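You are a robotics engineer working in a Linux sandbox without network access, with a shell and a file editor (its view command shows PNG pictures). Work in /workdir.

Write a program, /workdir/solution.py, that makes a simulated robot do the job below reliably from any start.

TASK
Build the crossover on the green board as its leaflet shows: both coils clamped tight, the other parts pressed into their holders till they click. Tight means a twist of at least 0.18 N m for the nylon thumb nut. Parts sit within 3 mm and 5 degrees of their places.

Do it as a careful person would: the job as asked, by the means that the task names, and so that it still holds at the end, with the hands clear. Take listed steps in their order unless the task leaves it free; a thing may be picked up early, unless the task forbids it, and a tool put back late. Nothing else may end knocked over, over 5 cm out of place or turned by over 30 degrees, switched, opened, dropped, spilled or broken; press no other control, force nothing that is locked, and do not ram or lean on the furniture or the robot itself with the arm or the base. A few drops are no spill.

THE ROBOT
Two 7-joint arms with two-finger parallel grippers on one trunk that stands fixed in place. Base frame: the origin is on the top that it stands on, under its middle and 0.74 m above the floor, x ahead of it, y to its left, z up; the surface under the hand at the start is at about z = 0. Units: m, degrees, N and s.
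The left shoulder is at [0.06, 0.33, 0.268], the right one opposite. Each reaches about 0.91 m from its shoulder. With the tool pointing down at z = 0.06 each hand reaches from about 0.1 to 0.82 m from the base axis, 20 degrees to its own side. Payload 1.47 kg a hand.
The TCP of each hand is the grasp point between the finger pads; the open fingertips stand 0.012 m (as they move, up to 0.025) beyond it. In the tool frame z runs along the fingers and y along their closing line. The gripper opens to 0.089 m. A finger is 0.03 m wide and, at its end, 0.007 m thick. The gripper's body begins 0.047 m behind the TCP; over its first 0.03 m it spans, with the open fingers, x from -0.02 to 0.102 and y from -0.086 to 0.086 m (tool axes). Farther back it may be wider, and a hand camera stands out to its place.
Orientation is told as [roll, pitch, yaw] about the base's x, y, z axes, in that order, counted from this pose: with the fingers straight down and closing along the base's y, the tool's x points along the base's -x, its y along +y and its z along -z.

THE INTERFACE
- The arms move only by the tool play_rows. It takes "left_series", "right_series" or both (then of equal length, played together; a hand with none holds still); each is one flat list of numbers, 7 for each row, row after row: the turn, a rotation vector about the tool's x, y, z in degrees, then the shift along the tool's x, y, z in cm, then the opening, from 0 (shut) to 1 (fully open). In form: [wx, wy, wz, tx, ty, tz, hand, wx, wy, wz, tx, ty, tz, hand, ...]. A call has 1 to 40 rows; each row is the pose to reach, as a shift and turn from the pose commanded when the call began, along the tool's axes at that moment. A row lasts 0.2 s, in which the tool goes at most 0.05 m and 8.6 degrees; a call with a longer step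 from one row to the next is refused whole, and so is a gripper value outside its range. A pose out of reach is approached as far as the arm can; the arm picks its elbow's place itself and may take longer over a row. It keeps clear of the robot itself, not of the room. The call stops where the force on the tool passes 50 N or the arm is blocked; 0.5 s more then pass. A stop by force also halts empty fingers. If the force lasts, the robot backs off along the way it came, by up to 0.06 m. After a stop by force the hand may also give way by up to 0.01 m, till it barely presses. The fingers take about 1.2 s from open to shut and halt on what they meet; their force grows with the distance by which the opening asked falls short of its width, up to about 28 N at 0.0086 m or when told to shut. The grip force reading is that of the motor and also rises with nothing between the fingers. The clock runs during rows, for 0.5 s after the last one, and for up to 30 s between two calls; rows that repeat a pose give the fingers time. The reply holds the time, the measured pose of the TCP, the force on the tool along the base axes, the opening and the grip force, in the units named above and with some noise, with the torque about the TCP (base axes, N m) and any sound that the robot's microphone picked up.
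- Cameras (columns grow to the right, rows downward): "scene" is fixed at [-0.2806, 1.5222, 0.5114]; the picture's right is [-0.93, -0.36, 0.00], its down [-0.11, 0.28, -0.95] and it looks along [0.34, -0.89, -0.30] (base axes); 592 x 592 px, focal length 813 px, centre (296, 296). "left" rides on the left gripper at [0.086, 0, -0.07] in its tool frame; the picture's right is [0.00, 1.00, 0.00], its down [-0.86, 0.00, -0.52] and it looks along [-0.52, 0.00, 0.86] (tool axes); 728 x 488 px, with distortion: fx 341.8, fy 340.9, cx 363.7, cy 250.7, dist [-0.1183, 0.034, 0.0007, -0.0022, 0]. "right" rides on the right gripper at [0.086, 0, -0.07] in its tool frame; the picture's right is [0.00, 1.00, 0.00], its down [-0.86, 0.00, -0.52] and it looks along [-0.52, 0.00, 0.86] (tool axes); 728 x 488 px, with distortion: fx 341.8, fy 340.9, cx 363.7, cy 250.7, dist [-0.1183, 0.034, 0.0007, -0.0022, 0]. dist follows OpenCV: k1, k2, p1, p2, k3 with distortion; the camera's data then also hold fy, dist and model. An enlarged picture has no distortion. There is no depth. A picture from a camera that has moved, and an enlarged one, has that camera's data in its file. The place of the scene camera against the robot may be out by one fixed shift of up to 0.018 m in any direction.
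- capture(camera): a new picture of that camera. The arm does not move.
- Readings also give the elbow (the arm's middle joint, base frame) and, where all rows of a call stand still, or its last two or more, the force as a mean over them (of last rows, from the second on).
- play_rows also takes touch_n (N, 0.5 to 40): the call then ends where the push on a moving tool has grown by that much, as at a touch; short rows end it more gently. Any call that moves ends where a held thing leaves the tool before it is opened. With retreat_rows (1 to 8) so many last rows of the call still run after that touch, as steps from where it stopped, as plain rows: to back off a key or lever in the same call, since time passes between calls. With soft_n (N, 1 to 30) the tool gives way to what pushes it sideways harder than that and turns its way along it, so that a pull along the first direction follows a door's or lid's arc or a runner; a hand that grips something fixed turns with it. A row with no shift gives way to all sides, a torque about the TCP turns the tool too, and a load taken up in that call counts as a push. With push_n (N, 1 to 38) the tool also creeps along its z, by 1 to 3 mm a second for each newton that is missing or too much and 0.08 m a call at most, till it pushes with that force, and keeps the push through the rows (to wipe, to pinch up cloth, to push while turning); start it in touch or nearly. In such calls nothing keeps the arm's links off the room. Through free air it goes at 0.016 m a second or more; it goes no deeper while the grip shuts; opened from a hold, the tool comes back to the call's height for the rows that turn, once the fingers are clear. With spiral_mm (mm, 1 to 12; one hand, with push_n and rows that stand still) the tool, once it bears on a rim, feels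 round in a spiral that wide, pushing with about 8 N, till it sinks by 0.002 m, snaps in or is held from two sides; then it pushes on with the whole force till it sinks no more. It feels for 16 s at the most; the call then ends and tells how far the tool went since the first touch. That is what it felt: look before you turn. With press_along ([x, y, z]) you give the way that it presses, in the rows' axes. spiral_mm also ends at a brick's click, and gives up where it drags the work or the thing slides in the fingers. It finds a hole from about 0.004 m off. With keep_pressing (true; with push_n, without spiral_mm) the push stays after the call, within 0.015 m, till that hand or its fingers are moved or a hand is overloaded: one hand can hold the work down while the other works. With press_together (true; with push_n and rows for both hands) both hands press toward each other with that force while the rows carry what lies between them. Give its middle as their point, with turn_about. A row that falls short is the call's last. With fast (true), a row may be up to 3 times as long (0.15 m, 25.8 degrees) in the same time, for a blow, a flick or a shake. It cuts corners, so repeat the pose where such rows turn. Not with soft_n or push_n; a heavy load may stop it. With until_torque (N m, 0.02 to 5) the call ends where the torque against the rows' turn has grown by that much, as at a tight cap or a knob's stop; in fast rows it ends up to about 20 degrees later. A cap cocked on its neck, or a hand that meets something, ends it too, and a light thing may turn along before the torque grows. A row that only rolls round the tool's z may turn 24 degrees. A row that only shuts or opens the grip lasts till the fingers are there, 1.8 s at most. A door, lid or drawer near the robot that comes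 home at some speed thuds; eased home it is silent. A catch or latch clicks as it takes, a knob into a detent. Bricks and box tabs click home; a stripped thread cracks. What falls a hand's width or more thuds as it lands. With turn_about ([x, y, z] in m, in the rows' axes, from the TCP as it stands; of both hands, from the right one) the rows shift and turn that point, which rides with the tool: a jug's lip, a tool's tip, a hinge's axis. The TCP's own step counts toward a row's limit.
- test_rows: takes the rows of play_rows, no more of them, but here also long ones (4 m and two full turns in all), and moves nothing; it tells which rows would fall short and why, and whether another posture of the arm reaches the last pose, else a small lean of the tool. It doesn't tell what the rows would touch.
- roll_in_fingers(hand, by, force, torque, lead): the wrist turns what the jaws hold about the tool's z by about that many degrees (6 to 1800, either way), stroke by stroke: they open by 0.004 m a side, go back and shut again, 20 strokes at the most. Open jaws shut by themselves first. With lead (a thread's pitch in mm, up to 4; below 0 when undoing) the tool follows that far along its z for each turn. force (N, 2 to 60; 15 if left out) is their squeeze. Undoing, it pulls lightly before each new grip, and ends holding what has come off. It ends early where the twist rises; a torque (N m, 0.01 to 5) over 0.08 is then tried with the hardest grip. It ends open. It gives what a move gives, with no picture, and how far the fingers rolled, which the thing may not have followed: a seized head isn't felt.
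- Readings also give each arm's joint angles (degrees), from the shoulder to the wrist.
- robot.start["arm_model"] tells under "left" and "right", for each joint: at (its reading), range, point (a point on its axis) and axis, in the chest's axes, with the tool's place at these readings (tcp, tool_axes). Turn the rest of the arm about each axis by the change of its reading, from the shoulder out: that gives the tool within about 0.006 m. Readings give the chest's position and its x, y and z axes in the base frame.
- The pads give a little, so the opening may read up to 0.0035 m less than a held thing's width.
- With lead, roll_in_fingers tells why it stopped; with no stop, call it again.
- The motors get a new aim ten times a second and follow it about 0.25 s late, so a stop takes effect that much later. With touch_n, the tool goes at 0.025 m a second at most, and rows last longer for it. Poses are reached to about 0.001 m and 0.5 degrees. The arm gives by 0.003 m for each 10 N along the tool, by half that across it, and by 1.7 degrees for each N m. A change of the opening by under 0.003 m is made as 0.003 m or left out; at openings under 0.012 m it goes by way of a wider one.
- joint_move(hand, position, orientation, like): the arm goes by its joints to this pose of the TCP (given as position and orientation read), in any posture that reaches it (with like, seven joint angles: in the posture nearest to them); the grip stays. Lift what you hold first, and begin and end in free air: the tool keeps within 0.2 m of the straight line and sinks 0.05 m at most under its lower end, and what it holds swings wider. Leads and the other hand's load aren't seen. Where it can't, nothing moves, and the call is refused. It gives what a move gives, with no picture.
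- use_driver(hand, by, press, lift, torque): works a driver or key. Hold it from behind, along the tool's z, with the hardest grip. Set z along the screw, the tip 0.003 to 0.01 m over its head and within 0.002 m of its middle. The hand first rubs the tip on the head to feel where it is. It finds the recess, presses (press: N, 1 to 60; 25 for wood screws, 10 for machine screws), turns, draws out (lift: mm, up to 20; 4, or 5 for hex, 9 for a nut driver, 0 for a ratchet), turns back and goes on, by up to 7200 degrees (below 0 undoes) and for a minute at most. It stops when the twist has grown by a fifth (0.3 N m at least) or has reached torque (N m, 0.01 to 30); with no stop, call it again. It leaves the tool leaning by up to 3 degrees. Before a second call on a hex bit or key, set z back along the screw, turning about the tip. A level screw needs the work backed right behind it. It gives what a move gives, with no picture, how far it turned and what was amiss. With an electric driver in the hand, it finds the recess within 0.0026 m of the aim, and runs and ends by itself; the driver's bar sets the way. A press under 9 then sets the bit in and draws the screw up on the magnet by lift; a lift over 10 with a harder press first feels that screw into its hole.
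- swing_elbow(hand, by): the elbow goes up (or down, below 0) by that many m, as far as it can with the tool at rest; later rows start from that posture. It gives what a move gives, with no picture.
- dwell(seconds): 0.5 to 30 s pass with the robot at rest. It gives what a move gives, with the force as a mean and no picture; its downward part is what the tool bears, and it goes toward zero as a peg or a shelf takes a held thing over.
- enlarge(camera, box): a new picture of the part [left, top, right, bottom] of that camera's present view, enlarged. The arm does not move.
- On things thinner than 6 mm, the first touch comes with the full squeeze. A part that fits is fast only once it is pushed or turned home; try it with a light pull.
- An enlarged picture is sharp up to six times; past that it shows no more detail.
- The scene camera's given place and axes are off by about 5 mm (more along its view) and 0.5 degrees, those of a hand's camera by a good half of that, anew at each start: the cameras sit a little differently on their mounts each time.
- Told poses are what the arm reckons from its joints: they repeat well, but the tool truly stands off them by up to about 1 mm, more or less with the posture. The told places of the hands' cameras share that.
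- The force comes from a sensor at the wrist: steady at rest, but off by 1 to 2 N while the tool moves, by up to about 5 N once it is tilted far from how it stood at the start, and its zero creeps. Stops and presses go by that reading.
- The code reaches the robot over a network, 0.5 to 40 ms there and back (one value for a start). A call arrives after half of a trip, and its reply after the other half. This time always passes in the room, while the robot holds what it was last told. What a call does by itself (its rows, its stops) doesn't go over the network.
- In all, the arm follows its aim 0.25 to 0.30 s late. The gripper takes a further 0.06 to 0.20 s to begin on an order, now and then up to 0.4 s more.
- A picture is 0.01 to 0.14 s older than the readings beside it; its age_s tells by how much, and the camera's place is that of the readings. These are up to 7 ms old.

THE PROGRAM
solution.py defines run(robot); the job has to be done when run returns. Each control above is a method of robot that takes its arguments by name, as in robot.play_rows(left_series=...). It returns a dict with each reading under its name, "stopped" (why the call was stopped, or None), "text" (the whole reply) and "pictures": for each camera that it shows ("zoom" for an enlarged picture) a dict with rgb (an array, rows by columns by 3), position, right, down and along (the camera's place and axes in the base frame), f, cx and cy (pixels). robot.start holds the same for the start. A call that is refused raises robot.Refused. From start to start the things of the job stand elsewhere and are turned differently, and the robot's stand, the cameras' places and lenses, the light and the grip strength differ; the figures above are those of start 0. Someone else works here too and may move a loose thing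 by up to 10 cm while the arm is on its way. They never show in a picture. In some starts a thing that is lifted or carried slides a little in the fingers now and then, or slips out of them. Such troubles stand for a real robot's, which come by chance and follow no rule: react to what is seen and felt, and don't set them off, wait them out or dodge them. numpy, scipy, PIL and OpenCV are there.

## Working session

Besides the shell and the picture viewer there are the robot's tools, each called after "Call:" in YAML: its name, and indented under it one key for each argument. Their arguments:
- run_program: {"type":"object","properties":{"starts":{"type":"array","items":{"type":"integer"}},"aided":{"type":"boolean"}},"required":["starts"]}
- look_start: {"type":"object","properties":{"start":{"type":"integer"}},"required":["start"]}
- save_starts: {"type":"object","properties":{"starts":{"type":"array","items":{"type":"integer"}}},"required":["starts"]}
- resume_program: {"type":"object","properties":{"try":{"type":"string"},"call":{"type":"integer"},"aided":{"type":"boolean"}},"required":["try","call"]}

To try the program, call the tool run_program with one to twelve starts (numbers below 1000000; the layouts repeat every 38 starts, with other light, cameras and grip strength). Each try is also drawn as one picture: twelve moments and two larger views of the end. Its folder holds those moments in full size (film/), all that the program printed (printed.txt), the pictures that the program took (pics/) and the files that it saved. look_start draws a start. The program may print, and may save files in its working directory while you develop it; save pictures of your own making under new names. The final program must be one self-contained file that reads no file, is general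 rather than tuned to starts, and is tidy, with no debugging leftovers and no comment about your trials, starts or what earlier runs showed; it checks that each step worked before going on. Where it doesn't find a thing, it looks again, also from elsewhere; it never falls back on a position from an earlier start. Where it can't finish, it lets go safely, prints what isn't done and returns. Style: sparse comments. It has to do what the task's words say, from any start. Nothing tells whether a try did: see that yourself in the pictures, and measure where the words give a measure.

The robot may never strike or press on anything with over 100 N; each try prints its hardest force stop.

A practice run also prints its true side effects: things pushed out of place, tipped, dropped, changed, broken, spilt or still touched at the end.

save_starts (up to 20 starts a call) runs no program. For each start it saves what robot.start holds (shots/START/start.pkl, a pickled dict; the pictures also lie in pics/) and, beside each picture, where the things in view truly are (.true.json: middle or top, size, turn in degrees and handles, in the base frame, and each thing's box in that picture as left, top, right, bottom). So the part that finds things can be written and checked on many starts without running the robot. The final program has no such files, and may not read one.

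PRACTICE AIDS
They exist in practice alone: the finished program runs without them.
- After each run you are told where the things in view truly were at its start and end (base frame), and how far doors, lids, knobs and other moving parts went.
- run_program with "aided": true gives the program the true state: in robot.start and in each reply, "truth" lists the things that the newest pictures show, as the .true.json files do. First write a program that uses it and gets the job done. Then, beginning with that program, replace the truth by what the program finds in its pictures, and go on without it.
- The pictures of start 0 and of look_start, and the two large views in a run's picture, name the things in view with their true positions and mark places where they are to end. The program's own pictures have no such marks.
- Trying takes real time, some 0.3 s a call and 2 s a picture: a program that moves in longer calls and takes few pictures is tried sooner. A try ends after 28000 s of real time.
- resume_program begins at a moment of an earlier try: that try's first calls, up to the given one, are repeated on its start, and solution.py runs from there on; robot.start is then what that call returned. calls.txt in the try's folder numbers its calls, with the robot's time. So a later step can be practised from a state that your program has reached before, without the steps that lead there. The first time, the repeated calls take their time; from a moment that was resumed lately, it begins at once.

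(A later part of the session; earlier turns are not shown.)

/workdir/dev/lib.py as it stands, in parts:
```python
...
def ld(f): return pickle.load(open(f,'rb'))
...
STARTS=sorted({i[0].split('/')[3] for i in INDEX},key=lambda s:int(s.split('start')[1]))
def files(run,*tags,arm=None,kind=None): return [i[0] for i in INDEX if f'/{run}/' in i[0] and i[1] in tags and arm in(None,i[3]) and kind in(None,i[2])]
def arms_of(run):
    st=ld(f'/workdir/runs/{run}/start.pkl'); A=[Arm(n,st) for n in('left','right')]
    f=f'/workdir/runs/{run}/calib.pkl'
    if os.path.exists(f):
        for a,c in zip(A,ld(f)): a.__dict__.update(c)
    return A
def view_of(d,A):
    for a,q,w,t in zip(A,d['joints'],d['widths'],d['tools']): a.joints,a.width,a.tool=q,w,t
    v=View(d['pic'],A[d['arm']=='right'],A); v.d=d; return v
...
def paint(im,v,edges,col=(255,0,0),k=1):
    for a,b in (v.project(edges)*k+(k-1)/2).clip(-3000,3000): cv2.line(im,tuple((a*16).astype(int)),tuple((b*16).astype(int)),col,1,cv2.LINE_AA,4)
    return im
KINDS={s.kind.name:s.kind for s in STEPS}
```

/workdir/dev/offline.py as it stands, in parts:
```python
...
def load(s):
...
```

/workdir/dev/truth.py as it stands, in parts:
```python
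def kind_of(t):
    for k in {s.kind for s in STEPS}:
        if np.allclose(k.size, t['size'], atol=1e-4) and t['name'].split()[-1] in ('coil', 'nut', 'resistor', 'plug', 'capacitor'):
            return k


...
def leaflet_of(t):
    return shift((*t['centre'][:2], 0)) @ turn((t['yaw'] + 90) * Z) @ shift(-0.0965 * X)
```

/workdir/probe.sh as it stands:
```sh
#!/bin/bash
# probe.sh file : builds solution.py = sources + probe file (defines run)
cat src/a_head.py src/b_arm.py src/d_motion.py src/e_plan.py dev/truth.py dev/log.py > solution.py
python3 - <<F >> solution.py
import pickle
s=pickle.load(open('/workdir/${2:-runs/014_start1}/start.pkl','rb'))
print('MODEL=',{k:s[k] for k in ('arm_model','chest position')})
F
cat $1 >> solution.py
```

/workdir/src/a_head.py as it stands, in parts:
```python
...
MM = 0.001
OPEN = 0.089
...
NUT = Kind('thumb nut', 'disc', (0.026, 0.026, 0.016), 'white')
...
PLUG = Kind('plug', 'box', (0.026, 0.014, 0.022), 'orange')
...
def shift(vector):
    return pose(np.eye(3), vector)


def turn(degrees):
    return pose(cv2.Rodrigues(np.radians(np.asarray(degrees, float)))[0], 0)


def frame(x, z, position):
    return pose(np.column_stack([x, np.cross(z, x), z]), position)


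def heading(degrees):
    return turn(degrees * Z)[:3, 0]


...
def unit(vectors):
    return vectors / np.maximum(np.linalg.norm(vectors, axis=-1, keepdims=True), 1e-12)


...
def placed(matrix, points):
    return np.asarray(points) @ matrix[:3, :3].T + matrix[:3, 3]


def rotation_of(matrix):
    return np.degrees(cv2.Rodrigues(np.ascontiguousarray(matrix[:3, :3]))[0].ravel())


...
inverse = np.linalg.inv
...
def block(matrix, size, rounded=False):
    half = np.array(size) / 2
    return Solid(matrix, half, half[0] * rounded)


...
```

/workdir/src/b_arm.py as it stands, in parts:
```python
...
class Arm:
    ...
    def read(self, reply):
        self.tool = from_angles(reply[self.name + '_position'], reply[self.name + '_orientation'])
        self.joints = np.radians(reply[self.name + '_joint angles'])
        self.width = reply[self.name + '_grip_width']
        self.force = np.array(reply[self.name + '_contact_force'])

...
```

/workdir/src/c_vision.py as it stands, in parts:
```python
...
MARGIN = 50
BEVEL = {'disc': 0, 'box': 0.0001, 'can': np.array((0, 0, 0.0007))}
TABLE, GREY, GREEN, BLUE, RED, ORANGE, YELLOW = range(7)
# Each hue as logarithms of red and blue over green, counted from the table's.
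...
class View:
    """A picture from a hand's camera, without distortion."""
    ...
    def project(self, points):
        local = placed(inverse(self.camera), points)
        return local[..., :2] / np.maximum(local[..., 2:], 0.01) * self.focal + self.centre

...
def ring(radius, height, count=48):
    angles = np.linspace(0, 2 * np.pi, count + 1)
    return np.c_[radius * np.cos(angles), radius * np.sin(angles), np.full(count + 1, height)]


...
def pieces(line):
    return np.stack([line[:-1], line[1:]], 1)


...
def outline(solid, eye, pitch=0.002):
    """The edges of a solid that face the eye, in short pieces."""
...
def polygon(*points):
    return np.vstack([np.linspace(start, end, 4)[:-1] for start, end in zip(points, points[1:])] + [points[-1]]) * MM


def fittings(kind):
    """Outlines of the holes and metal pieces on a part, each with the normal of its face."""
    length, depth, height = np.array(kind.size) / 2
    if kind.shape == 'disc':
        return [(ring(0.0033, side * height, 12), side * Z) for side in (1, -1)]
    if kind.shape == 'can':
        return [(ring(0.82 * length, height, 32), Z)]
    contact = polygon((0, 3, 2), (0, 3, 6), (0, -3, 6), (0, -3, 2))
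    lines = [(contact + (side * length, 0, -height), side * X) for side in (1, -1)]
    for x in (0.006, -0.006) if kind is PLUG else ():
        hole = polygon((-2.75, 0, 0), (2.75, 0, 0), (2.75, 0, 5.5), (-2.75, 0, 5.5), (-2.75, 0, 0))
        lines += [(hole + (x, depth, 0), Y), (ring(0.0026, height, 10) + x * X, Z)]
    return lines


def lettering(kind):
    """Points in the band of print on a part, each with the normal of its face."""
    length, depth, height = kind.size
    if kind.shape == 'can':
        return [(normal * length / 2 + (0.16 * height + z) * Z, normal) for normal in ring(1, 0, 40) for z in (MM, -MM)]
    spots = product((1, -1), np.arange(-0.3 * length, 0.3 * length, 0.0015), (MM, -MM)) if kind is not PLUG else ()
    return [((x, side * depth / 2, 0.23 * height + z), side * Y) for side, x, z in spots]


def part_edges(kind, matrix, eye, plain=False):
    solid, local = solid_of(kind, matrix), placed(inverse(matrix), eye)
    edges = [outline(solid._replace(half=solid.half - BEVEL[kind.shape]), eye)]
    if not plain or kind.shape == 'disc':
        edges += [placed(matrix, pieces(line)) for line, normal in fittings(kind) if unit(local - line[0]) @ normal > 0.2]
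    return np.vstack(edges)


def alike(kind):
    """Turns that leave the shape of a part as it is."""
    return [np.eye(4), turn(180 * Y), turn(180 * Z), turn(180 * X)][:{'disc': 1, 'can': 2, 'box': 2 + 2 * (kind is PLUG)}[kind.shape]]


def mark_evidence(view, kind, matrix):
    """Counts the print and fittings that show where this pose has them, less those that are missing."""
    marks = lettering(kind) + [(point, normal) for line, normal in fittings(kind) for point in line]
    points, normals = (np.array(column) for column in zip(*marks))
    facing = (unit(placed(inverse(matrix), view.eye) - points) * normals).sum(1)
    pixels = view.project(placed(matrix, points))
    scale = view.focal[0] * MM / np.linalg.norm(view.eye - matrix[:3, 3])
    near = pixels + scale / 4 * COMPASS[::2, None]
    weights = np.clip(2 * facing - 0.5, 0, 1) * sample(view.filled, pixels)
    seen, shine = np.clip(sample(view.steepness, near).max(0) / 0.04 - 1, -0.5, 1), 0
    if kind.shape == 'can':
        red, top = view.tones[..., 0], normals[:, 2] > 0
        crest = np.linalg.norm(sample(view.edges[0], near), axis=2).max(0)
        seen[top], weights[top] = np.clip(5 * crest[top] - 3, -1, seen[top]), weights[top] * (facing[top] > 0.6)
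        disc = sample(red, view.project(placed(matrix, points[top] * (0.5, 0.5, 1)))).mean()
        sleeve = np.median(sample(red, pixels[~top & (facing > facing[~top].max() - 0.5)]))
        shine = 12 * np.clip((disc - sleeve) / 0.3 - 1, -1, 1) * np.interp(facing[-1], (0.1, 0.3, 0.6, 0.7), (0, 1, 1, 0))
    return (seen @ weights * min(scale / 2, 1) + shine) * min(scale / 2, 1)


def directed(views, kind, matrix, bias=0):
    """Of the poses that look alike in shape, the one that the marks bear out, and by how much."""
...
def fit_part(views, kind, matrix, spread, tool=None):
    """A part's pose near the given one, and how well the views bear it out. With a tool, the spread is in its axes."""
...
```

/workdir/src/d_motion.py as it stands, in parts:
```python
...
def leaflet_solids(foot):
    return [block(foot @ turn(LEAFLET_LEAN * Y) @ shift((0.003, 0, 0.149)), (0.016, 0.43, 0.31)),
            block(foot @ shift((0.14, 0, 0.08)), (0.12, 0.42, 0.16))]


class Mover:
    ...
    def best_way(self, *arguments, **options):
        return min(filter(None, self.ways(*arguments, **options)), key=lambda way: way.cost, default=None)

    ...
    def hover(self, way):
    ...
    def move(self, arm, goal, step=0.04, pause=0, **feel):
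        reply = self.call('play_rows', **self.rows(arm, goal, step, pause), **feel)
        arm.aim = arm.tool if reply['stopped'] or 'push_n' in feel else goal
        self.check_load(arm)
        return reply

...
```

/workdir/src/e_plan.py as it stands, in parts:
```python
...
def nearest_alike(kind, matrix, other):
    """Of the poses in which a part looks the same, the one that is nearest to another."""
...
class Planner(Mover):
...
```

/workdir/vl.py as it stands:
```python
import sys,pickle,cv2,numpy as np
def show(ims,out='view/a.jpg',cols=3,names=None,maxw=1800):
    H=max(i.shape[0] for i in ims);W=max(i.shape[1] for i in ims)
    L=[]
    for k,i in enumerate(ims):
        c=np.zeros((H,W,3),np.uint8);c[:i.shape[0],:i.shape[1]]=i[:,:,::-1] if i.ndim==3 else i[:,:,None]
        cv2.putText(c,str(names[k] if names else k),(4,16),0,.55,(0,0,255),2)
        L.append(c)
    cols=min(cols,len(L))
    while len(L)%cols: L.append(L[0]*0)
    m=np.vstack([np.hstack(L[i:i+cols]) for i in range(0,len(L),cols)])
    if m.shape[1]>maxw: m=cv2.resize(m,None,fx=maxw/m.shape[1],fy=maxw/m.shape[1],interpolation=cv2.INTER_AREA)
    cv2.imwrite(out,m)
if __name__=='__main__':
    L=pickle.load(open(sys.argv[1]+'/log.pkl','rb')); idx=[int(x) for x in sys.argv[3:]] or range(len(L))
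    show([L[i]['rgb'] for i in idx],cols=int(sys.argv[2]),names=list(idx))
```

```bash
cd /workdir && cat > /tmp/h1.py <<'E'
exec(open('/workdir/dev/lib.py').read())
R=[]
SP=(.004,.001,.004,3,6,3)
for run in STARTS[int(sys.argv[1])::2]:
    A=arms_of(run)
    for f in files(run,'seat','seatzoom','giver','taker','held'):
        d=ld(f); kind=KINDS[d['kind']]; v=view_of(d,A); G=d['guess']
        tool=d['tools'][d['holds'][0] is None]
        t=min([t for t in d['truth'] if kind_of(t) is kind],key=lambda t:np.linalg.norm(G[:3,3]-t['centre']),default=None)
        if not t: continue
        t0=time.time()
        F=[fit_part([v],kind,G@a,SP,tool) for a in alike(kind)[:1+(kind.shape=='can')]]
        M,q=max(F,key=lambda f:f[1])
        M2,m=directed([v],kind,M)
        R.append(dict(f=f,tag=d['tag'],kind=kind.name,slid=(t['centre']-G[:3,3])@tool[:3,:3]*1000,e=(M[:3,3]-t['centre'])@tool[:3,:3]*1000,d=(M-G)[:3,3]@tool[:3,:3]*1000,
            rot=rotation_of(nearest_alike(kind,M if M[:3,2]@G[:3,2]>0 else M@turn(180*Y),G)@inverse(G))@tool[:3,:3],q=q,m=m,M=M2,same=M2[:3,2]@G[:3,2]>0 and (kind is not PLUG or M2[:3,1]@G[:3,1]>0),t=t,dt=time.time()-t0,tilt=np.degrees(np.arccos(np.clip(M2[2,2],-1,1)))))
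pickle.dump(R,open(f'/tmp/h{sys.argv[1]}.pkl','wb'))
E
python3 /tmp/h1.py 0 & python3 /tmp/h1.py 1; wait
cat > /tmp/h2.py <<'E'
exec(open('/workdir/dev/lib.py').read())
np.set_printoptions(precision=1,floatmode='fixed',sign=' ')
R=ld('/tmp/h0.pkl')+ld('/tmp/h1.pkl'); print(np.mean([o['dt'] for o in R]))
for tag in ('seat','seatzoom','giver','taker','held'):
  print(tag)
  for k in KINDS:
    r=[o for o in R if o['kind']==k and o['tag']==tag]
    if not r: continue
    e=np.array([o['e'] for o in r]); ro=np.array([o['rot'] for o in r])
    print('  %-17s%3d'%(k,len(r)),'e',np.median(e,0),'sd',e.std(0),'max',abs(e).max(0),'rot',np.median(ro,0),ro.std(0),'q',np.percentile([o['q']*100 for o in r],[0,50]).astype(int),'m',np.sort([o['m']*(1 if o['same'] else -1) for o in r])[:3].round() if KINDS[k].shape!='disc' else '')
E
python3 /tmp/h2.py
```

```text
0.08910688057473179
seat
  large coil        13 e [-0.5  0.0 -0.1] sd [ 0.4  0.7  0.3] max [ 1.4  1.4  0.9] rot [ 0.0 -0.2 -0.0] [ 0.2  0.8  0.0] q [ 51  56] m 
  small coil        14 e [-0.6 -0.2  0.5] sd [ 0.5  0.6  0.5] max [ 1.5  1.2  1.3] rot [-0.1 -2.7  0.0] [ 0.2  1.1  0.0] q [ 52  57] m 
  thumb nut         28 e [-2.2 -0.1  1.1] sd [ 2.4  0.5  2.0] max [ 6.1  0.9  5.4] rot [-0.1  0.1 -0.0] [ 1.0  1.7  0.0] q [ 20  31] m 
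  white resistor    13 e [-0.5 -0.1 -0.2] sd [ 0.6  0.6  0.9] max [ 1.4  1.7  2.0] rot [ 0.2 -0.9  0.2] [ 0.3  1.0  0.2] q [ 51  56] m [ 6.0  7.0  7.0]
  green resistor    15 e [-1.7  0.0  2.0] sd [ 0.6  0.8  1.1] max [ 3.0  1.5  4.4] rot [ 0.2 -1.4  0.1] [ 0.5  2.3  0.4] q [ 44  60] m [ 4.0  5.0  5.0]
  plug              24 e [-2.0 -0.1  1.6] sd [ 0.5  0.5  0.6] max [ 2.7  1.5  2.4] rot [ 0.4  1.7  0.4] [ 1.0  0.6  0.5] q [ 57  64] m [ 0.0  0.0  0.0]
  red capacitor     12 e [-0.9  0.1  0.4] sd [ 0.6  0.5  0.9] max [ 1.7  1.1  2.6] rot [ 0.1 -0.2  0.2] [ 0.4  0.9  0.4] q [ 53  59] m [ 8.0  8.0  9.0]
  yellow capacitor  12 e [-1.4 -0.0  0.7] sd [ 0.9  0.6  0.7] max [ 2.5  1.9  2.2] rot [ 0.7  0.6  0.5] [ 1.1  1.5  0.3] q [ 62  67] m [ 8.0  8.0  9.0]
  blue capacitor    21 e [-0.7  0.1  0.2] sd [ 1.1  0.5  1.3] max [ 3.3  0.8  4.3] rot [-0.0  0.2 -0.0] [ 0.7  1.4  0.0] q [ 48  56] m [-39.0 -39.0 -38.0]
  black capacitor   30 e [-2.6  0.1  2.2] sd [ 1.4  0.4  1.4] max [ 6.2  1.0  5.9] rot [ 0.2  3.4 -0.0] [ 0.7  1.5  0.0] q [ 42  53] m [-47.0 -47.0 -46.0]
seatzoom
  large coil        13 e [-0.1 -0.0 -0.6] sd [ 0.4  0.6  0.2] max [ 1.1  1.3  1.2] rot [-0.1  0.1 -0.0] [ 0.1  0.1  0.0] q [ 46  57] m 
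  small coil        14 e [-0.1 -0.1 -0.2] sd [ 0.5  0.6  0.5] max [ 0.9  1.4  0.9] rot [-0.0 -0.2  0.0] [ 0.2  1.1  0.0] q [ 51  56] m 
  thumb nut         28 e [-1.9  0.1  0.9] sd [ 1.9  0.7  1.6] max [ 9.4  2.0  5.9] rot [-0.0  0.2 -0.0] [ 0.6  1.8  0.0] q [ 24  28] m 
  white resistor    13 e [-0.2 -0.2 -0.7] sd [ 0.5  0.6  0.7] max [ 1.2  1.4  1.9] rot [ 0.2  0.8  0.4] [ 0.3  1.0  0.6] q [ 41  47] m [ 2.0  3.0  6.0]
  green resistor    15 e [-1.2  0.0 -0.2] sd [ 1.3  0.7  2.2] max [ 3.9  1.6  5.4] rot [ 0.4  0.9 -0.0] [ 0.6  2.3  0.6] q [ 43  52] m [ 5.0  5.0  6.0]
  plug              24 e [-1.5  0.1  1.1] sd [ 0.6  0.5  0.6] max [ 3.4  1.6  2.9] rot [ 1.0  1.5  0.3] [ 0.8  0.4  0.2] q [ 48  56] m [-0.0  0.0  0.0]
  red capacitor     12 e [-0.8  0.3  0.0] sd [ 0.3  0.5  0.4] max [ 1.5  1.0  1.1] rot [ 0.4  0.5  0.2] [ 0.4  0.6  0.2] q [ 54  60] m [ 8.0  9.0  9.0]
  yellow capacitor  12 e [-1.4  0.1  0.8] sd [ 0.7  0.6  1.1] max [ 2.9  1.7  3.6] rot [ 0.9  1.6  0.2] [ 1.1  1.3  0.1] q [ 61  66] m [ 7.0  7.0  8.0]
  blue capacitor    21 e [-0.3  0.1 -0.1] sd [ 0.6  0.4  0.5] max [ 1.8  0.8  1.4] rot [ 0.1 -0.2  0.0] [ 0.7  0.6  0.0] q [ 45  57] m [-40.0 -40.0 -39.0]
  black capacitor   30 e [-1.9  0.2  1.7] sd [ 1.0  0.5  6.7] max [  3.6   1.3  24.1] rot [ 0.2  2.8 -0.0] [ 0.8  3.3  0.0] q [ 32  52] m [-45.0 -44.0 -43.0]
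giver
  white resistor    13 e [-1.0  0.2  0.2] sd [ 0.4  0.4  0.5] max [ 2.0  1.0  1.5] rot [-0.1  0.2 -0.2] [ 1.6  1.7  1.4] q [ 58  67] m [ 35.0  37.0  39.0]
  green resistor    12 e [-1.8  0.0  1.1] sd [ 1.6  0.7  2.1] max [ 6.2  1.5  5.3] rot [ 0.7  1.1  0.4] [ 2.0  2.1  1.6] q [ 57  66] m [ 25.0  32.0  35.0]
  plug              24 e [-1.9 -0.0  0.6] sd [ 0.8  0.6  0.8] max [ 4.0  1.4  2.5] rot [ 0.2  0.6  0.2] [ 0.7  2.3  0.7] q [ 62  69] m [ 15.0  16.0  17.0]
  red capacitor     12 e [-1.6  0.1  1.0] sd [ 0.4  0.6  0.6] max [ 2.5  1.6  2.2] rot [ 0.9 -0.5  0.6] [ 1.3  1.2  0.8] q [ 58  66] m [ 21.0  24.0  25.0]
  yellow capacitor  12 e [-2.0 -0.3  0.8] sd [ 0.6  0.8  0.7] max [ 2.9  2.3  2.3] rot [ 0.5  0.6  0.6] [ 0.5  1.8  0.7] q [ 64  71] m [ 22.0  22.0  23.0]
  blue capacitor    16 e [-0.8  0.3  0.4] sd [ 0.5  0.5  0.7] max [ 1.6  1.4  2.0] rot [-0.0 -1.7 -0.3] [ 0.0  1.6  0.4] q [ 49  54] m [-35.0 -33.0 -31.0]
  black capacitor   19 e [-3.6 -0.2  2.6] sd [ 0.9  0.6  0.5] max [ 5.8  2.3  3.3] rot [ 0.0 -3.8 -0.1] [ 0.0  0.9  0.8] q [ 48  51] m [-35.0 -35.0 -33.0]
taker
  white resistor    13 e [ 0.3 -0.6 -0.3] sd [ 1.0  0.7  0.4] max [ 2.2  1.5  1.0] rot [ 0.3  1.6 -1.6] [ 0.3  1.2  0.9] q [ 51  59] m [-1.0 -1.0 -1.0]
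  green resistor    12 e [-1.0 -0.3 -0.1] sd [ 1.7  1.0  0.6] max [ 3.0  1.9  1.0] rot [ 0.3  1.7 -2.2] [ 0.3  0.7  1.5] q [ 49  63] m [-2.0 -1.0 -1.0]
  plug              24 e [ 0.1 -0.5 -0.2] sd [ 1.3  1.0  0.4] max [ 4.3  3.4  0.9] rot [-0.6  0.4 -0.5] [ 0.7  1.9  1.8] q [ 49  61] m [-0.0 -0.0 -0.0]
  red capacitor     12 e [-0.4 -0.5 -0.2] sd [ 1.2  1.0  0.4] max [ 2.2  1.8  1.0] rot [ 0.4  0.4 -1.2] [ 0.6  0.8  1.2] q [ 58  61] m [-4.0 -4.0 -3.0]
  yellow capacitor  12 e [-0.4  0.6 -0.3] sd [ 1.7  1.4  0.3] max [ 3.0  2.2  0.9] rot [-0.1  0.8  0.5] [ 0.5  1.3  1.1] q [ 54  62] m [-1.0 -1.0  0.0]
  blue capacitor    16 e [ 1.0 -1.1  0.1] sd [ 0.6  0.7  0.4] max [ 1.8  2.0  1.0] rot [-0.0  0.4 -0.7] [ 0.0  0.9  1.1] q [ 52  57] m [-30.0 -28.0 -28.0]
  black capacitor   19 e [ 2.0 -0.8 -0.0] sd [ 1.5  0.7  0.4] max [ 4.9  2.5  1.0] rot [ 0.0  1.0  2.6] [ 0.0  1.1  2.4] q [ 45  48] m [-32.0 -31.0 -30.0]
held
  thumb nut          7 e [-1.5 -0.7  1.2] sd [ 3.0  0.4  2.8] max [ 9.2  1.2  8.5] rot [ 0.2 -0.3  0.0] [ 0.3  2.0  0.1] q [ 29  37] m 
  white resistor     3 e [-2.1  0.3  0.5] sd [ 1.6  0.8  0.7] max [ 2.5  1.0  1.5] rot [-0.1 -0.1  0.1] [ 0.3  1.0  0.2] q [ 60  61] m [ 30.0  47.0  50.0]
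  green resistor     2 e [-1.2  0.8  1.6] sd [ 0.2  0.5  0.6] max [ 1.4  1.3  2.2] rot [ 0.3  2.5 -0.0] [ 0.2  2.3  0.0] q [ 56  57] m [  7.0  49.0]
  plug              13 e [-1.9 -0.0  1.9] sd [ 0.7  0.5  0.8] max [ 3.3  0.9  2.8] rot [ 0.1  0.5 -0.2] [ 0.4  1.9  0.4] q [ 59  68] m [ 4.0  5.0  5.0]
  red capacitor      5 e [-0.7  0.1  0.4] sd [ 0.2  0.4  0.6] max [ 1.2  1.0  1.3] rot [ 0.6 -0.6  0.0] [ 0.5  0.9  0.6] q [ 65  70] m [  2.0  26.0  32.0]
  yellow capacitor   2 e [-1.8  1.4  3.0] sd [ 0.3  0.3  0.0] max [ 2.1  1.7  3.1] rot [ 0.5 -0.2  0.7] [ 0.2  0.1  0.4] q [ 62  63] m [ 15.0  31.0]
  blue capacitor    16 e [-0.5  0.3  0.2] sd [ 0.7  0.4  0.5] max [ 1.6  0.8  1.2] rot [-0.1  0.7  0.0] [ 0.7  2.1  0.5] q [ 52  58] m [-31.0 -27.0 -27.0]
  black capacitor   23 e [-2.0  0.2  1.9] sd [ 1.2  0.4  1.1] max [ 5.9  0.9  4.7] rot [-0.1  3.3  0.0] [ 0.6  4.6  0.2] q [ 37  56] m [-33.0 -32.0 -29.0]
```

```bash
cd /workdir && cat > /tmp/h3.py <<'E'
exec(open('/workdir/dev/lib.py').read())
R=ld('/tmp/h0.pkl')+ld('/tmp/h1.pkl')
ims=[];names=[]
for k,n in (('thumb nut',3),('green resistor',2),('plug',2),('black capacitor',3),('yellow capacitor',1),('blue capacitor',1)):
    r=[o for o in R if o['kind']==k and o['tag']=='seatzoom' and np.linalg.norm(o['slid'])<1.3]
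    for o in r[1::3][:n]:
        d=ld(o['f']); v=view_of(d,arms_of(o['f'].split('/')[3])); G=d['guess']
        if not o['same']: G=G@turn(180*Y)
        im=cv2.resize(d['pic']['rgb'],None,fx=1.5,fy=1.5,interpolation=cv2.INTER_CUBIC); im=(255*(im/255)**.7).astype(np.uint8)
        paint(im,v,part_edges(KINDS[k],G,v.eye)[::2],k=1.5); paint(im,v,part_edges(KINDS[k],o['M'],v.eye)[1::2],(0,255,0),k=1.5)
        c=v.project(G[:3,3])*1.5
        ims.append(cv2.getRectSubPix(im,(320,480),(float(c[0]),float(c[1])))); names.append(str(o['d'].round(1)))
show(ims,'view/a.jpg',6,names,2000)
E
python3 /tmp/h3.py
```

```text
(no output)
```

View /workdir/view/a.jpg

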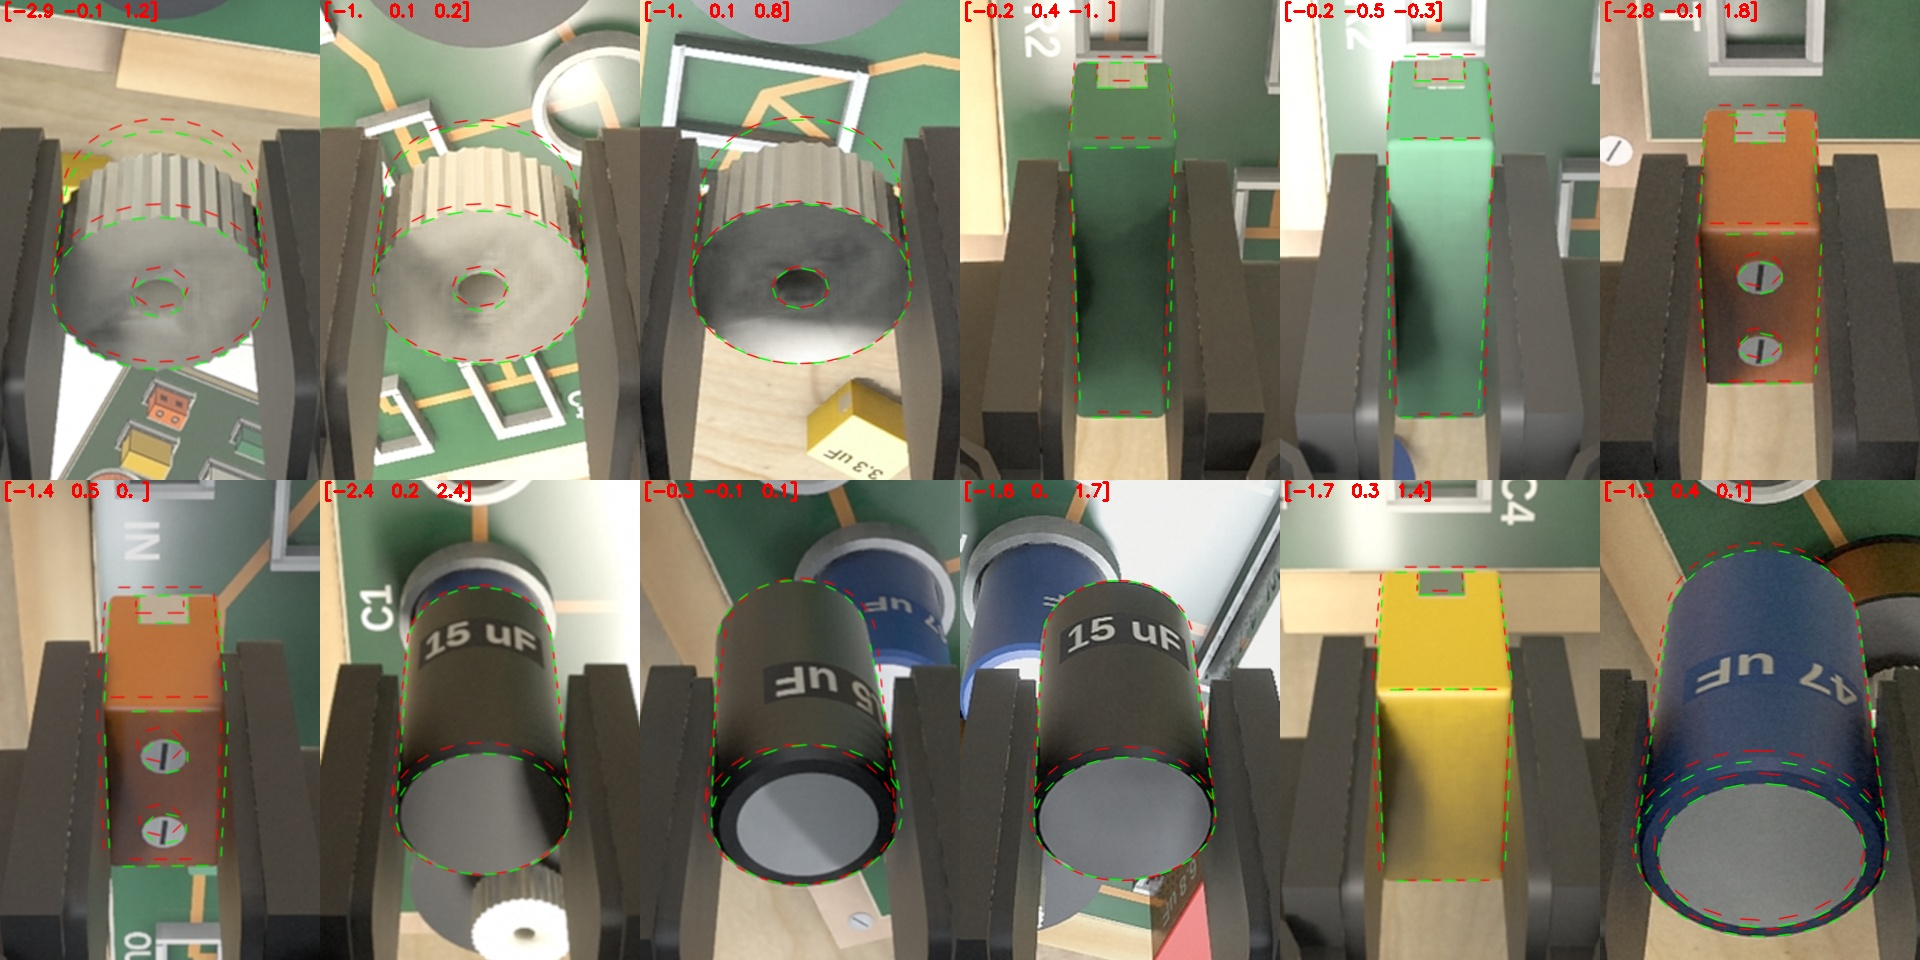

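```bash
cd /workdir && sed -i 's#src/b_arm.py src/d_motion.py#src/b_arm.py src/c_vision.py src/d_motion.py#' probe.sh && cat dev/p2.py | head -40; python3 - <<'E'
import json
for t in json.load(open('/workdir/runs/021_start0/seen.json')): print(t['name'],t['centre'],t['size'],t['yaw'])
E
```

```text
def run(robot):
    c=Planner(robot); k=int(robot.start['left_position'][0]*1e4); rng=np.random.default_rng(k); out=[]
    a=c.arms[int(abs(robot.start['left_position'][0]-.3691)<.001)]; o=c.other(a)
    pickle.dump({k: v for k, v in robot.start.items() if k != 'pictures'}, open('start.pkl', 'wb'))
    for b in c.arms: c.move(b, shift((0.36 - b.tool[2, 3]) * Z) @ b.aim)
    c.park(o); c.park(a); c.grip(a,.04)
    c.scenery=[block(shift((.72,0,.1)),(.56,3,.4))]; c.floor=.02
    nb=o.balls(o.joints[None],.089)
    def go(q):
        T=a.forward(q[None])[0][0]
        try: r=c.call('joint_move',hand=a.name,position=T[:3,3].tolist(),orientation=to_angles(T),like=np.degrees(q).tolist()); a.aim=a.tool; return r['text'] if ('leant' in r['text'] or r['stopped']) else 'ok'
        except Trouble as e: return str(e)
    while len(out)<170:
        G=np.array([downward((rng.uniform(-.05,.3),rng.uniform(-.55,.55),rng.uniform(.045,.12)),rng.uniform(0,360))@turn(Y*rng.choice([0,0,rng.uniform(-30,50)])) for _ in range(10)])
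        Q,_=a.postures(G)
        if not len(Q): continue
        g,h=c.gaps(a,Q,.04,None,nb); Q=Q[(g>-.005)&(g<.05)&(h>0)&(abs(Q[:,5])>.25)]
        if not len(Q): continue
        q=Q[rng.integers(len(Q))]
        V=q+rng.normal(0,.13,(200,7)); g,h=c.gaps(a,V,.04,None,nb); g[~a.in_range(V)|(h<0)]=-1
        v=V[g.argmax()]
        if g.max()<.05: continue
        try: c.travel(a,v,a.forward(v[None])[0][0])
        except Trouble as e:
            say('travel',e)
            try: c.park(a)
            except Trouble: pass
            continue
        q0=a.joints.copy(); res=go(q); q1=a.joints.copy(); tr=None
        if res=='ok':
            tr=robot.test_rows(**{a.name+'_series':[0,0,0,0,0,.3,.45]})['text']
            go(v)
        out.append((a.name,q0,q,q1,res,tr,o.joints.copy())); pickle.dump(out,open('probe.pkl','wb'))
large coil [0.378, 0.571, 0.014] [0.058, 0.058, 0.028] -75.0
small coil [0.304, 0.025, 0.01] [0.044, 0.044, 0.02] 157.0
nylon thumb nut [0.383, 0.209, 0.008] [0.026, 0.026, 0.016] -150.0
nylon thumb nut [0.093, 0.57, 0.008] [0.026, 0.026, 0.016] 161.0
ceramic resistor [0.194, 0.613, 0.007] [0.06, 0.014, 0.019] -113.0
ceramic resistor [0.242, -0.095, 0.006] [0.046, 0.012, 0.018] -6.0
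terminal plug [0.447, -0.103, 0.007] [0.026, 0.014, 0.022] 143.0
terminal plug [0.321, 0.453, 0.007] [0.026, 0.014, 0.022] -58.0
film capacitor [-0.039, 0.103, 0.011] [0.042, 0.022, 0.032] 139.0
film capacitor [0.4, 0.119, 0.008] [0.032, 0.016, 0.026] 94.0
round capacitor [0.027, 0.163, 0.015] [0.03, 0.03, 0.046] 19.0
round capacitor [0.246, 0.421, 0.011] [0.022, 0.022, 0.036] 140.0
crossover board [0.25, 0.22, 0.035] [0.25, 0.16, 0.046] -90.0
crossover leaflet [0.536, 0.193, 0.133] [0.42, 0.193, 0.265] -88.0
small speaker cabinet [0.23, -0.51, 0.05] [0.32, 0.14, 0.1] -90.0
small baffle [0.4, -0.51, 0.028] [0.304, 0.124, 0.012] -90.0
baffle rest [0.4, -0.51, 0.011] [0.096, 0.11, 0.022] -90.0
window brace [0.241, -0.235, 0.047] [0.103, 0.009, 0.076] -90.0
window brace [0.189, -0.235, 0.047] [0.103, 0.009, 0.076] -90.0
felt pad [0.335, -0.19, 0.01] [0.054, 0.054, 0.02] 90.0
felt pad [0.33, -0.285, 0.01] [0.054, 0.054, 0.02] 90.0
brace rack [0.215, -0.235, 0.014] [0.13, 0.1, 0.027] -90.0
felt pad [0.415, -0.245, 0.01] [0.054, 0.054, 0.02] 90.0
speaker leaflet [0.584, -0.51, 0.133] [0.42, 0.193, 0.265] -90.0
brass thumb screw [0.348, -0.75, 0.024] [0.022, 0.022, 0.032] 90.0
cone driver [0.185, -0.745, 0.023] [0.06, 0.06, 0.045] 90.0
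```

```bash
cd /workdir && cat > dev/p3.py <<'E'
def run(robot):
    c=Planner(robot)
    for b in c.arms: c.move(b, shift((0.36 - b.tool[2, 3]) * Z) @ b.aim)
    c.floor=0; c.board=shift((.25,.22,.021)); c.scenery=leaflet_solids(leaflet_of(dict(centre=[0.536, 0.193, 0.133],yaw=-88)))+[block(shift((.3,-.5,.05)),(.5,.66,.1))]
    for n,p in enumerate(((0.383, 0.209, 0.008),(0.304, 0.025, 0.01))):
        a=c.arms[1]
        G=[]
        for yaw in range(0,360,15):
            for el in (14,18,22):
                d=heading(yaw)*np.cos(np.radians(el))-Z*np.sin(np.radians(el))
                eye=np.array(p)-d*.2
                for pitch in (25,30):
                    side=unit(np.cross(d,Z)); 
                    cam=frame(-side,d,eye)@turn(-pitch*X*1)
                    for cam in (frame(-side,d,eye)@turn(pitch*X),frame(-side,d,eye)@turn(-pitch*X),frame(side,d,eye)@turn(pitch*X),frame(side,d,eye)@turn(-pitch*X)):
                        G.append(cam@inverse(a.mount))
        w=c.best_way(a,G,OPEN,0)
        if not w: print('none'); continue
        c.hover(w); v=View(robot.capture(camera=a.name)['pictures'][a.name],a,c.arms)
        u=v.project(np.array(p))-MARGIN; print(u, v.eye)
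        robot.enlarge(camera=a.name,box=[int(u[0]-70),max(int(u[1]-55),0),int(u[0]+70),int(u[1]+55)])
E
./probe.sh dev/p3.py
```

```text
(no output)
```

Call:
run_program:
  starts: [0]
  aided: true

```text
start 0: the program crashed; ended at 15 s after 11 calls; force stops 0; side effects: none; picture: runs/023_start0/film.png
truly, at the start (base frame, m): large coil middle [0.378, 0.571, 0.014], turned -75.0 degrees; small coil middle [0.304, 0.025, 0.01], turned 157.0 degrees; nylon thumb nut middle [0.383, 0.209, 0.008], turned -150.0 degrees; nylon thumb nut middle [0.093, 0.57, 0.008], turned 161.0 degrees; ceramic resistor middle [0.194, 0.613, 0.007], turned -113.0 degrees; ceramic resistor middle [0.242, -0.095, 0.006], turned -6.0 degrees; terminal plug middle [0.447, -0.103, 0.007], turned 143.0 degrees; terminal plug middle [0.321, 0.453, 0.007], turned -58.0 degrees; film capacitor middle [-0.039, 0.103, 0.011], turned 139.0 degrees; film capacitor middle [0.4, 0.119, 0.008], turned 94.0 degrees; round capacitor middle [0.027, 0.163, 0.015], turned 19.0 degrees; round capacitor middle [0.246, 0.421, 0.011], turned 140.0 degrees; crossover leaflet middle [0.536, 0.193, 0.133], turned -88.0 degrees; crossover board middle [0.25, 0.22, 0.035], turned -90.0 degrees; diaphragm middle [0.105, 0.98, 0.009], turned 90.0 degrees; felt pad middle [0.335, -0.19, 0.01], turned 90.0 degrees
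truly, at the end (base frame, m): large coil middle [0.378, 0.571, 0.014], turned -75.0 degrees; small coil middle [0.304, 0.025, 0.01], turned 157.0 degrees; nylon thumb nut middle [0.383, 0.209, 0.008], turned -150.0 degrees; nylon thumb nut middle [0.093, 0.57, 0.008], turned 161.0 degrees; ceramic resistor middle [0.194, 0.613, 0.007], turned -113.0 degrees; ceramic resistor middle [0.242, -0.095, 0.006], turned -6.0 degrees; terminal plug middle [0.447, -0.103, 0.007], turned 143.0 degrees; terminal plug middle [0.321, 0.453, 0.007], turned -58.0 degrees; film capacitor middle [-0.039, 0.103, 0.011], turned 139.0 degrees; film capacitor middle [0.4, 0.119, 0.008], turned 94.0 degrees; round capacitor middle [0.027, 0.163, 0.015], turned 19.0 degrees; round capacitor middle [0.246, 0.421, 0.011], turned 140.0 degrees; crossover board middle [0.25, 0.22, 0.035], turned -90.0 degrees; felt pad middle [0.335, -0.19, 0.01], turned 90.0 degrees; felt pad middle [0.33, -0.285, 0.01], turned 90.0 degrees; felt pad middle [0.415, -0.245, 0.01], turned 90.0 degrees
[364.   94.1] [0.3 0.  0.1]
[363.1 446.8] [ 0.1 -0.   0.1]
Traceback (most recent call last):
  File "solution.py", line 1310, in run
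    robot.enlarge(camera=a.name,box=[int(u[0]-70),max(int(u[1]-55),0),int(u[0]+70),int(u[1]+55)])
    ~~~~~~~~~~~~~^^^^^^^^^^^^^^^^^^^^^^^^^^^^^^^^^^^^^^^^^^^^^^^^^^^^^^^^^^^^^^^^^^^^^^^^^^^^^^^^
Refused: 501 is not a number from 0 to 488
```

```bash
cd /workdir && ls runs/023_start0/pics/
```

```text
000_left.json
000_left.png
000_right.json
000_right.png
000_scene.json
000_scene.png
007_right.json
007_right.png
008_zoom.json
008_zoom.png
012_right.json
012_right.png
```

View /workdir/runs/023_start0/pics/008_zoom.png

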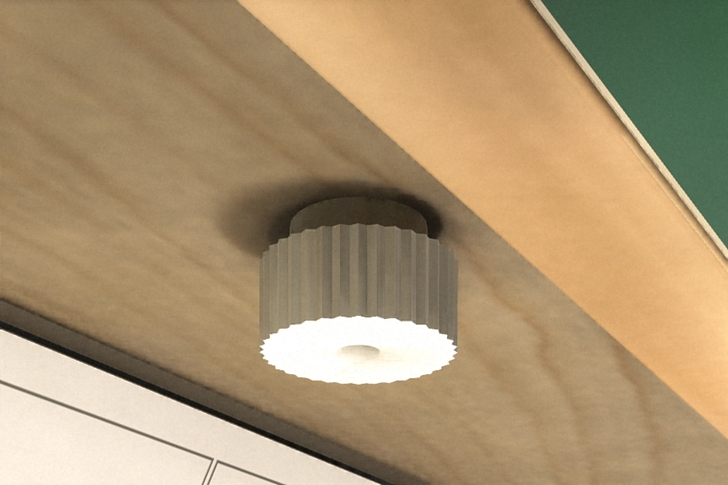

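```bash
cd /workdir && python3 - <<'E'
p='/workdir/src/c_vision.py'; s=open(p).read()
s=s.replace("BEVEL = {'disc': 0, 'box': 0.0001, 'can': np.array((0, 0, 0.0007))}\n","BEVEL = {'disc': 0.0001, 'box': 0.0003, 'can': 0.001}\nHUB = (0.018, 0.018, 0.004)\n")
a=s.index('def fittings'); b=s.index('def mark_evidence')
s=s[:a]+'''def fittings(kind):
    """Outlines of the holes and metal pieces on a part, each with the normal of its face."""
    length, depth, height = np.array(kind.size) / 2
    if kind.shape == 'disc':
        holes = [(ring(0.0028 if kind is NUT else 0.0033, side * height, 12), side * Z) for side in (1, -1)]
        return holes + [(ring(HUB[0] / 2, -height, 24), -Z)] * (kind is NUT)
    if kind.shape == 'can':
        return [(ring(length - 0.0025, height, 32), Z)]
    contact = polygon((0, 3, 2), (0, 3, 6), (0, -3, 6), (0, -3, 2))
    lines = [(contact + (side * length, 0, -height), side * X) for side in (1, -1)]
    for x in (0.006, -0.006) if kind is PLUG else ():
        hole = polygon((-2.75, 0, 0), (2.75, 0, 0), (2.75, 0, 5.5), (-2.75, 0, 5.5), (-2.75, 0, 0))
        lines += [(hole + (x, depth, 0), Y), (ring(0.0026, height, 10) + x * X, Z)]
    return lines


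def lettering(kind):
    """Points in the band of print on a part, each with the normal of its face."""
    length, depth, height = kind.size
    if kind.shape == 'can':
        return [(normal * length / 2 + (0.16 * height + z) * Z, normal) for normal in ring(1, 0, 40) for z in (MM, -MM)]
    spots = product((1, -1), np.arange(-0.3 * length, 0.3 * length, 0.0015), (MM, -MM)) if kind is not PLUG else ()
    return [((x, side * depth / 2, 0.23 * height + z), side * Y) for side, x, z in spots]


def part_edges(kind, matrix, eye, plain):
    """The edges of a part that face the eye; when plain, without the marks that tell which way round it is."""
    local, size = placed(inverse(matrix), eye), np.array(kind.size)
    if kind is NUT:
        edges = outline(block(shift(HUB[2] / 2 * Z), size - (0.0006, 0.0006, HUB[2]), True), local)
    else:
        edges = outline(block(np.eye(4), size - 2 * BEVEL[kind.shape] * (Z if kind.shape == 'can' else 1), kind.shape != 'box'), local)
    if kind.shape == 'can':
        near = (np.abs(edges[..., 2] * np.sign(local[2]) - size[2] / 2 + BEVEL['can']) < 1e-6).all(1) & (abs(local[2]) > size[2] / 2)
        edges[near] *= 1 + 2 * BEVEL['can'] * np.array((-1, -1, 1)) / size
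    if not plain or kind.shape == 'disc':
        edges = np.vstack([edges] + [pieces(line) for line, normal in fittings(kind) if unit(local - line[0]) @ normal > 0.2])
    return placed(matrix, edges)


def alike(kind):
    """Turns that change which way round a part is, and leave its outline as it is."""
    return [np.eye(4), turn(180 * Y), turn(180 * Z), turn(180 * X)][:4 if kind is PLUG else 2]


'''+s[b:]
open(p,'w').write(s)
E
sed -i "s/files(run,'seat','seatzoom','giver','taker','held')/files(run,'seat','seatzoom','giver','held')/" /tmp/h1.py; python3 /tmp/h1.py 0 & python3 /tmp/h1.py 1; wait; python3 /tmp/h2.py
```

```text
0.09603372551020557
seat
  large coil        13 e [-0.2  0.0 -0.5] sd [ 0.4  0.7  0.3] max [ 1.1  1.4  0.7] rot [-0.0 -0.3 -0.0] [ 0.1  0.8  0.0] q [ 51  56] m 
  small coil        14 e [-0.3 -0.2  0.2] sd [ 0.5  0.6  0.5] max [ 1.1  1.2  0.9] rot [-0.1 -2.7  0.0] [ 0.2  1.0  0.0] q [ 54  58] m 
  thumb nut         28 e [-1.4 -0.1  0.5] sd [ 0.9  0.5  0.7] max [ 3.6  1.7  2.2] rot [-0.1 -1.2  0.0] [ 0.8  0.7  0.0] q [ 26  39] m 
  white resistor    13 e [ 0.3 -0.1 -1.4] sd [ 0.5  0.7  0.8] max [ 1.6  1.7  2.6] rot [ 0.5 -0.5  0.2] [ 0.4  0.9  0.2] q [ 45  54] m [ 6.0  6.0  7.0]
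  green resistor    15 e [-0.4  0.1  0.1] sd [ 1.0  0.7  1.3] max [ 2.6  1.4  3.5] rot [ 0.6 -0.7  0.2] [ 0.6  2.1  0.3] q [ 42  60] m [ 4.0  5.0  5.0]
  plug              24 e [-0.3 -0.2 -0.2] sd [ 0.5  0.5  0.5] max [ 1.1  1.6  1.6] rot [ 0.3  1.9  0.4] [ 1.0  0.7  0.4] q [ 57  67] m [-0.0  0.0  0.0]
  red capacitor     12 e [ 0.1 -0.1 -0.8] sd [ 0.6  0.5  1.0] max [ 1.6  1.2  3.6] rot [ 0.2 -0.2  0.5] [ 0.5  0.9  0.5] q [ 52  58] m [ 8.0  8.0  8.0]
  yellow capacitor  12 e [-0.1 -0.1 -0.7] sd [ 1.0  0.7  0.7] max [ 2.0  2.0  1.7] rot [ 0.8  0.6  0.7] [ 1.1  1.5  0.4] q [ 63  67] m [ 8.0  8.0  8.0]
  blue capacitor    21 e [ 0.0  0.1 -0.3] sd [ 0.4  0.5  0.4] max [ 1.0  0.9  1.2] rot [-0.0  0.4 -0.0] [ 0.7  0.4  0.0] q [ 55  60] m [-40.0 -40.0 -39.0]
  black capacitor   30 e [-0.4  0.1  0.1] sd [ 1.6  0.5  1.7] max [ 5.1  1.0  5.8] rot [ 0.5  0.3  0.0] [ 1.0  2.0  0.0] q [ 43  52] m [-44.0 -43.0 -43.0]
seatzoom
  large coil        13 e [ 0.3 -0.0 -1.0] sd [ 0.4  0.6  0.2] max [ 1.0  1.3  1.7] rot [-0.1  0.1  0.0] [ 0.1  0.1  0.0] q [ 45  57] m 
  small coil        14 e [ 0.3 -0.1 -0.6] sd [ 0.5  0.6  0.5] max [ 1.4  1.4  1.4] rot [-0.0 -1.2  0.0] [ 0.1  1.4  0.0] q [ 48  55] m 
  thumb nut         28 e [-1.5  0.1  0.6] sd [ 0.8  0.6  1.7] max [ 3.4  2.0  8.5] rot [ 0.2 -1.4 -0.0] [ 0.9  2.1  0.0] q [ 26  32] m 
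  white resistor    13 e [-0.4 -0.0 -0.9] sd [ 1.0  0.7  1.3] max [ 1.5  1.4  3.3] rot [ 0.4  0.3 -0.1] [ 0.5  1.5  0.5] q [ 38  46] m [ 2.0  4.0  4.0]
  green resistor    15 e [-0.3  0.0 -0.1] sd [ 1.0  0.7  1.3] max [ 2.6  1.5  2.5] rot [ 0.4  0.6  0.1] [ 0.7  2.1  0.5] q [ 44  52] m [ 4.0  4.0  4.0]
  plug              24 e [ 0.1  0.1 -0.6] sd [ 0.7  0.5  0.7] max [ 2.5  1.6  1.7] rot [ 0.6  1.7  0.2] [ 0.8  0.6  0.2] q [ 53  61] m [-0.0  0.0  0.0]
  red capacitor     12 e [ 0.0  0.2 -1.0] sd [ 0.5  0.5  0.4] max [ 1.4  1.2  1.6] rot [ 0.5  0.5  0.5] [ 0.4  0.5  0.2] q [ 52  57] m [ 8.0  8.0  8.0]
  yellow capacitor  12 e [ 0.0  0.1 -0.8] sd [ 0.5  0.6  0.4] max [ 0.7  1.8  1.3] rot [ 0.9  1.4  0.3] [ 1.0  0.6  0.2] q [ 59  66] m [ 7.0  7.0  8.0]
  blue capacitor    21 e [ 0.1  0.1 -0.6] sd [ 0.4  0.4  0.4] max [ 0.9  0.9  1.7] rot [ 0.1  0.1  0.0] [ 0.7  0.3  0.0] q [ 59  64] m [-41.0 -40.0 -40.0]
  black capacitor   30 e [ 0.0  0.1 -0.6] sd [ 1.4  0.5  7.9] max [  5.5   1.0  25.9] rot [ 0.2 -0.1  0.0] [ 1.0  2.2  0.0] q [ 28  54] m [-43.0 -42.0 -42.0]
giver
  white resistor    13 e [ 0.2 -0.0 -0.9] sd [ 0.8  0.6  0.7] max [ 2.0  1.7  2.7] rot [-0.3  0.8 -0.3] [ 1.5  1.9  1.2] q [ 60  65] m [ 34.0  38.0  39.0]
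  green resistor    12 e [-0.2 -0.0  0.0] sd [ 1.3  0.4  1.5] max [ 3.7  0.7  2.7] rot [-0.1  1.1 -0.0] [ 1.7  1.3  1.0] q [ 55  64] m [ 25.0  35.0  36.0]
  plug              24 e [-0.3 -0.1 -0.5] sd [ 0.8  0.5  0.7] max [ 2.5  1.3  2.1] rot [ 0.2 -2.6  0.0] [ 0.5  2.9  0.5] q [ 59  69] m [ 14.0  15.0  16.0]
  red capacitor     12 e [-0.7 -0.0  0.0] sd [ 0.4  0.6  0.5] max [ 1.1  1.6  0.9] rot [ 0.8 -0.3  0.6] [ 1.1  1.3  0.6] q [ 58  67] m [ 22.0  23.0  24.0]
  yellow capacitor  12 e [ 0.3 -0.1 -0.9] sd [ 0.6  0.9  0.7] max [ 0.9  2.5  1.8] rot [ 0.2  0.7  0.2] [ 0.6  1.8  0.7] q [ 63  71] m [ 21.0  22.0  23.0]
  blue capacitor    16 e [-0.1  0.2 -0.2] sd [ 0.3  0.5  0.5] max [ 0.7  1.4  1.4] rot [-0.0 -0.4 -0.3] [ 0.0  0.8  0.3] q [ 54  58] m [-35.0 -33.0 -31.0]
  black capacitor   19 e [-1.6 -0.2  1.3] sd [ 1.2  0.7  1.4] max [ 4.1  2.4  4.0] rot [ 0.0 -0.2  0.2] [ 0.0  2.0  0.8] q [ 44  50] m [-36.0 -34.0 -34.0]
taker
held
  thumb nut          7 e [-1.3 -0.7  1.0] sd [ 1.7  0.5  1.6] max [ 5.1  1.1  4.6] rot [-0.0 -1.3 -0.0] [ 0.4  0.6  0.1] q [ 29  41] m 
  white resistor     3 e [-0.3  0.3 -0.8] sd [ 1.3  0.6  0.4] max [ 2.1  0.9  1.4] rot [-0.0  0.1  0.2] [ 0.3  0.7  0.1] q [ 58  61] m [ 32.0  47.0  48.0]
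  green resistor     2 e [ 1.1  0.8 -0.9] sd [ 0.1  0.6  0.4] max [ 1.2  1.4  1.3] rot [ 0.2  3.4 -0.1] [ 0.2  2.3  0.1] q [ 57  57] m [  7.0  48.0]
  plug              13 e [-0.4 -0.1  0.1] sd [ 0.6  0.4  0.6] max [ 2.1  0.9  1.1] rot [-0.1 -0.2  0.0] [ 0.5  1.3  0.5] q [ 60  69] m [ 4.0  5.0  5.0]
  red capacitor      5 e [ 0.4  0.1 -0.7] sd [ 0.3  0.3  0.5] max [ 0.7  0.9  1.7] rot [ 0.2 -0.4  0.1] [ 0.5  1.0  0.5] q [ 65  71] m [  2.0  24.0  31.0]
  yellow capacitor   2 e [-0.2  1.3  1.1] sd [ 0.5  0.3  0.2] max [ 0.7  1.6  1.3] rot [ 0.7 -0.1  0.6] [ 0.5  0.2  0.4] q [ 64  64] m [ 14.0  31.0]
  blue capacitor    16 e [-0.1  0.3 -0.2] sd [ 0.7  0.5  0.7] max [ 1.5  1.6  1.8] rot [-0.1  0.1  0.0] [ 0.2  1.7  0.2] q [ 49  61] m [-31.0 -30.0 -30.0]
  black capacitor   23 e [-1.1  0.2  0.8] sd [ 2.2  0.4  2.2] max [ 10.2   1.3   8.1] rot [ 0.0 -0.0  0.0] [ 0.3  4.6  0.3] q [ 36  53] m [-37.0 -36.0 -35.0]
```

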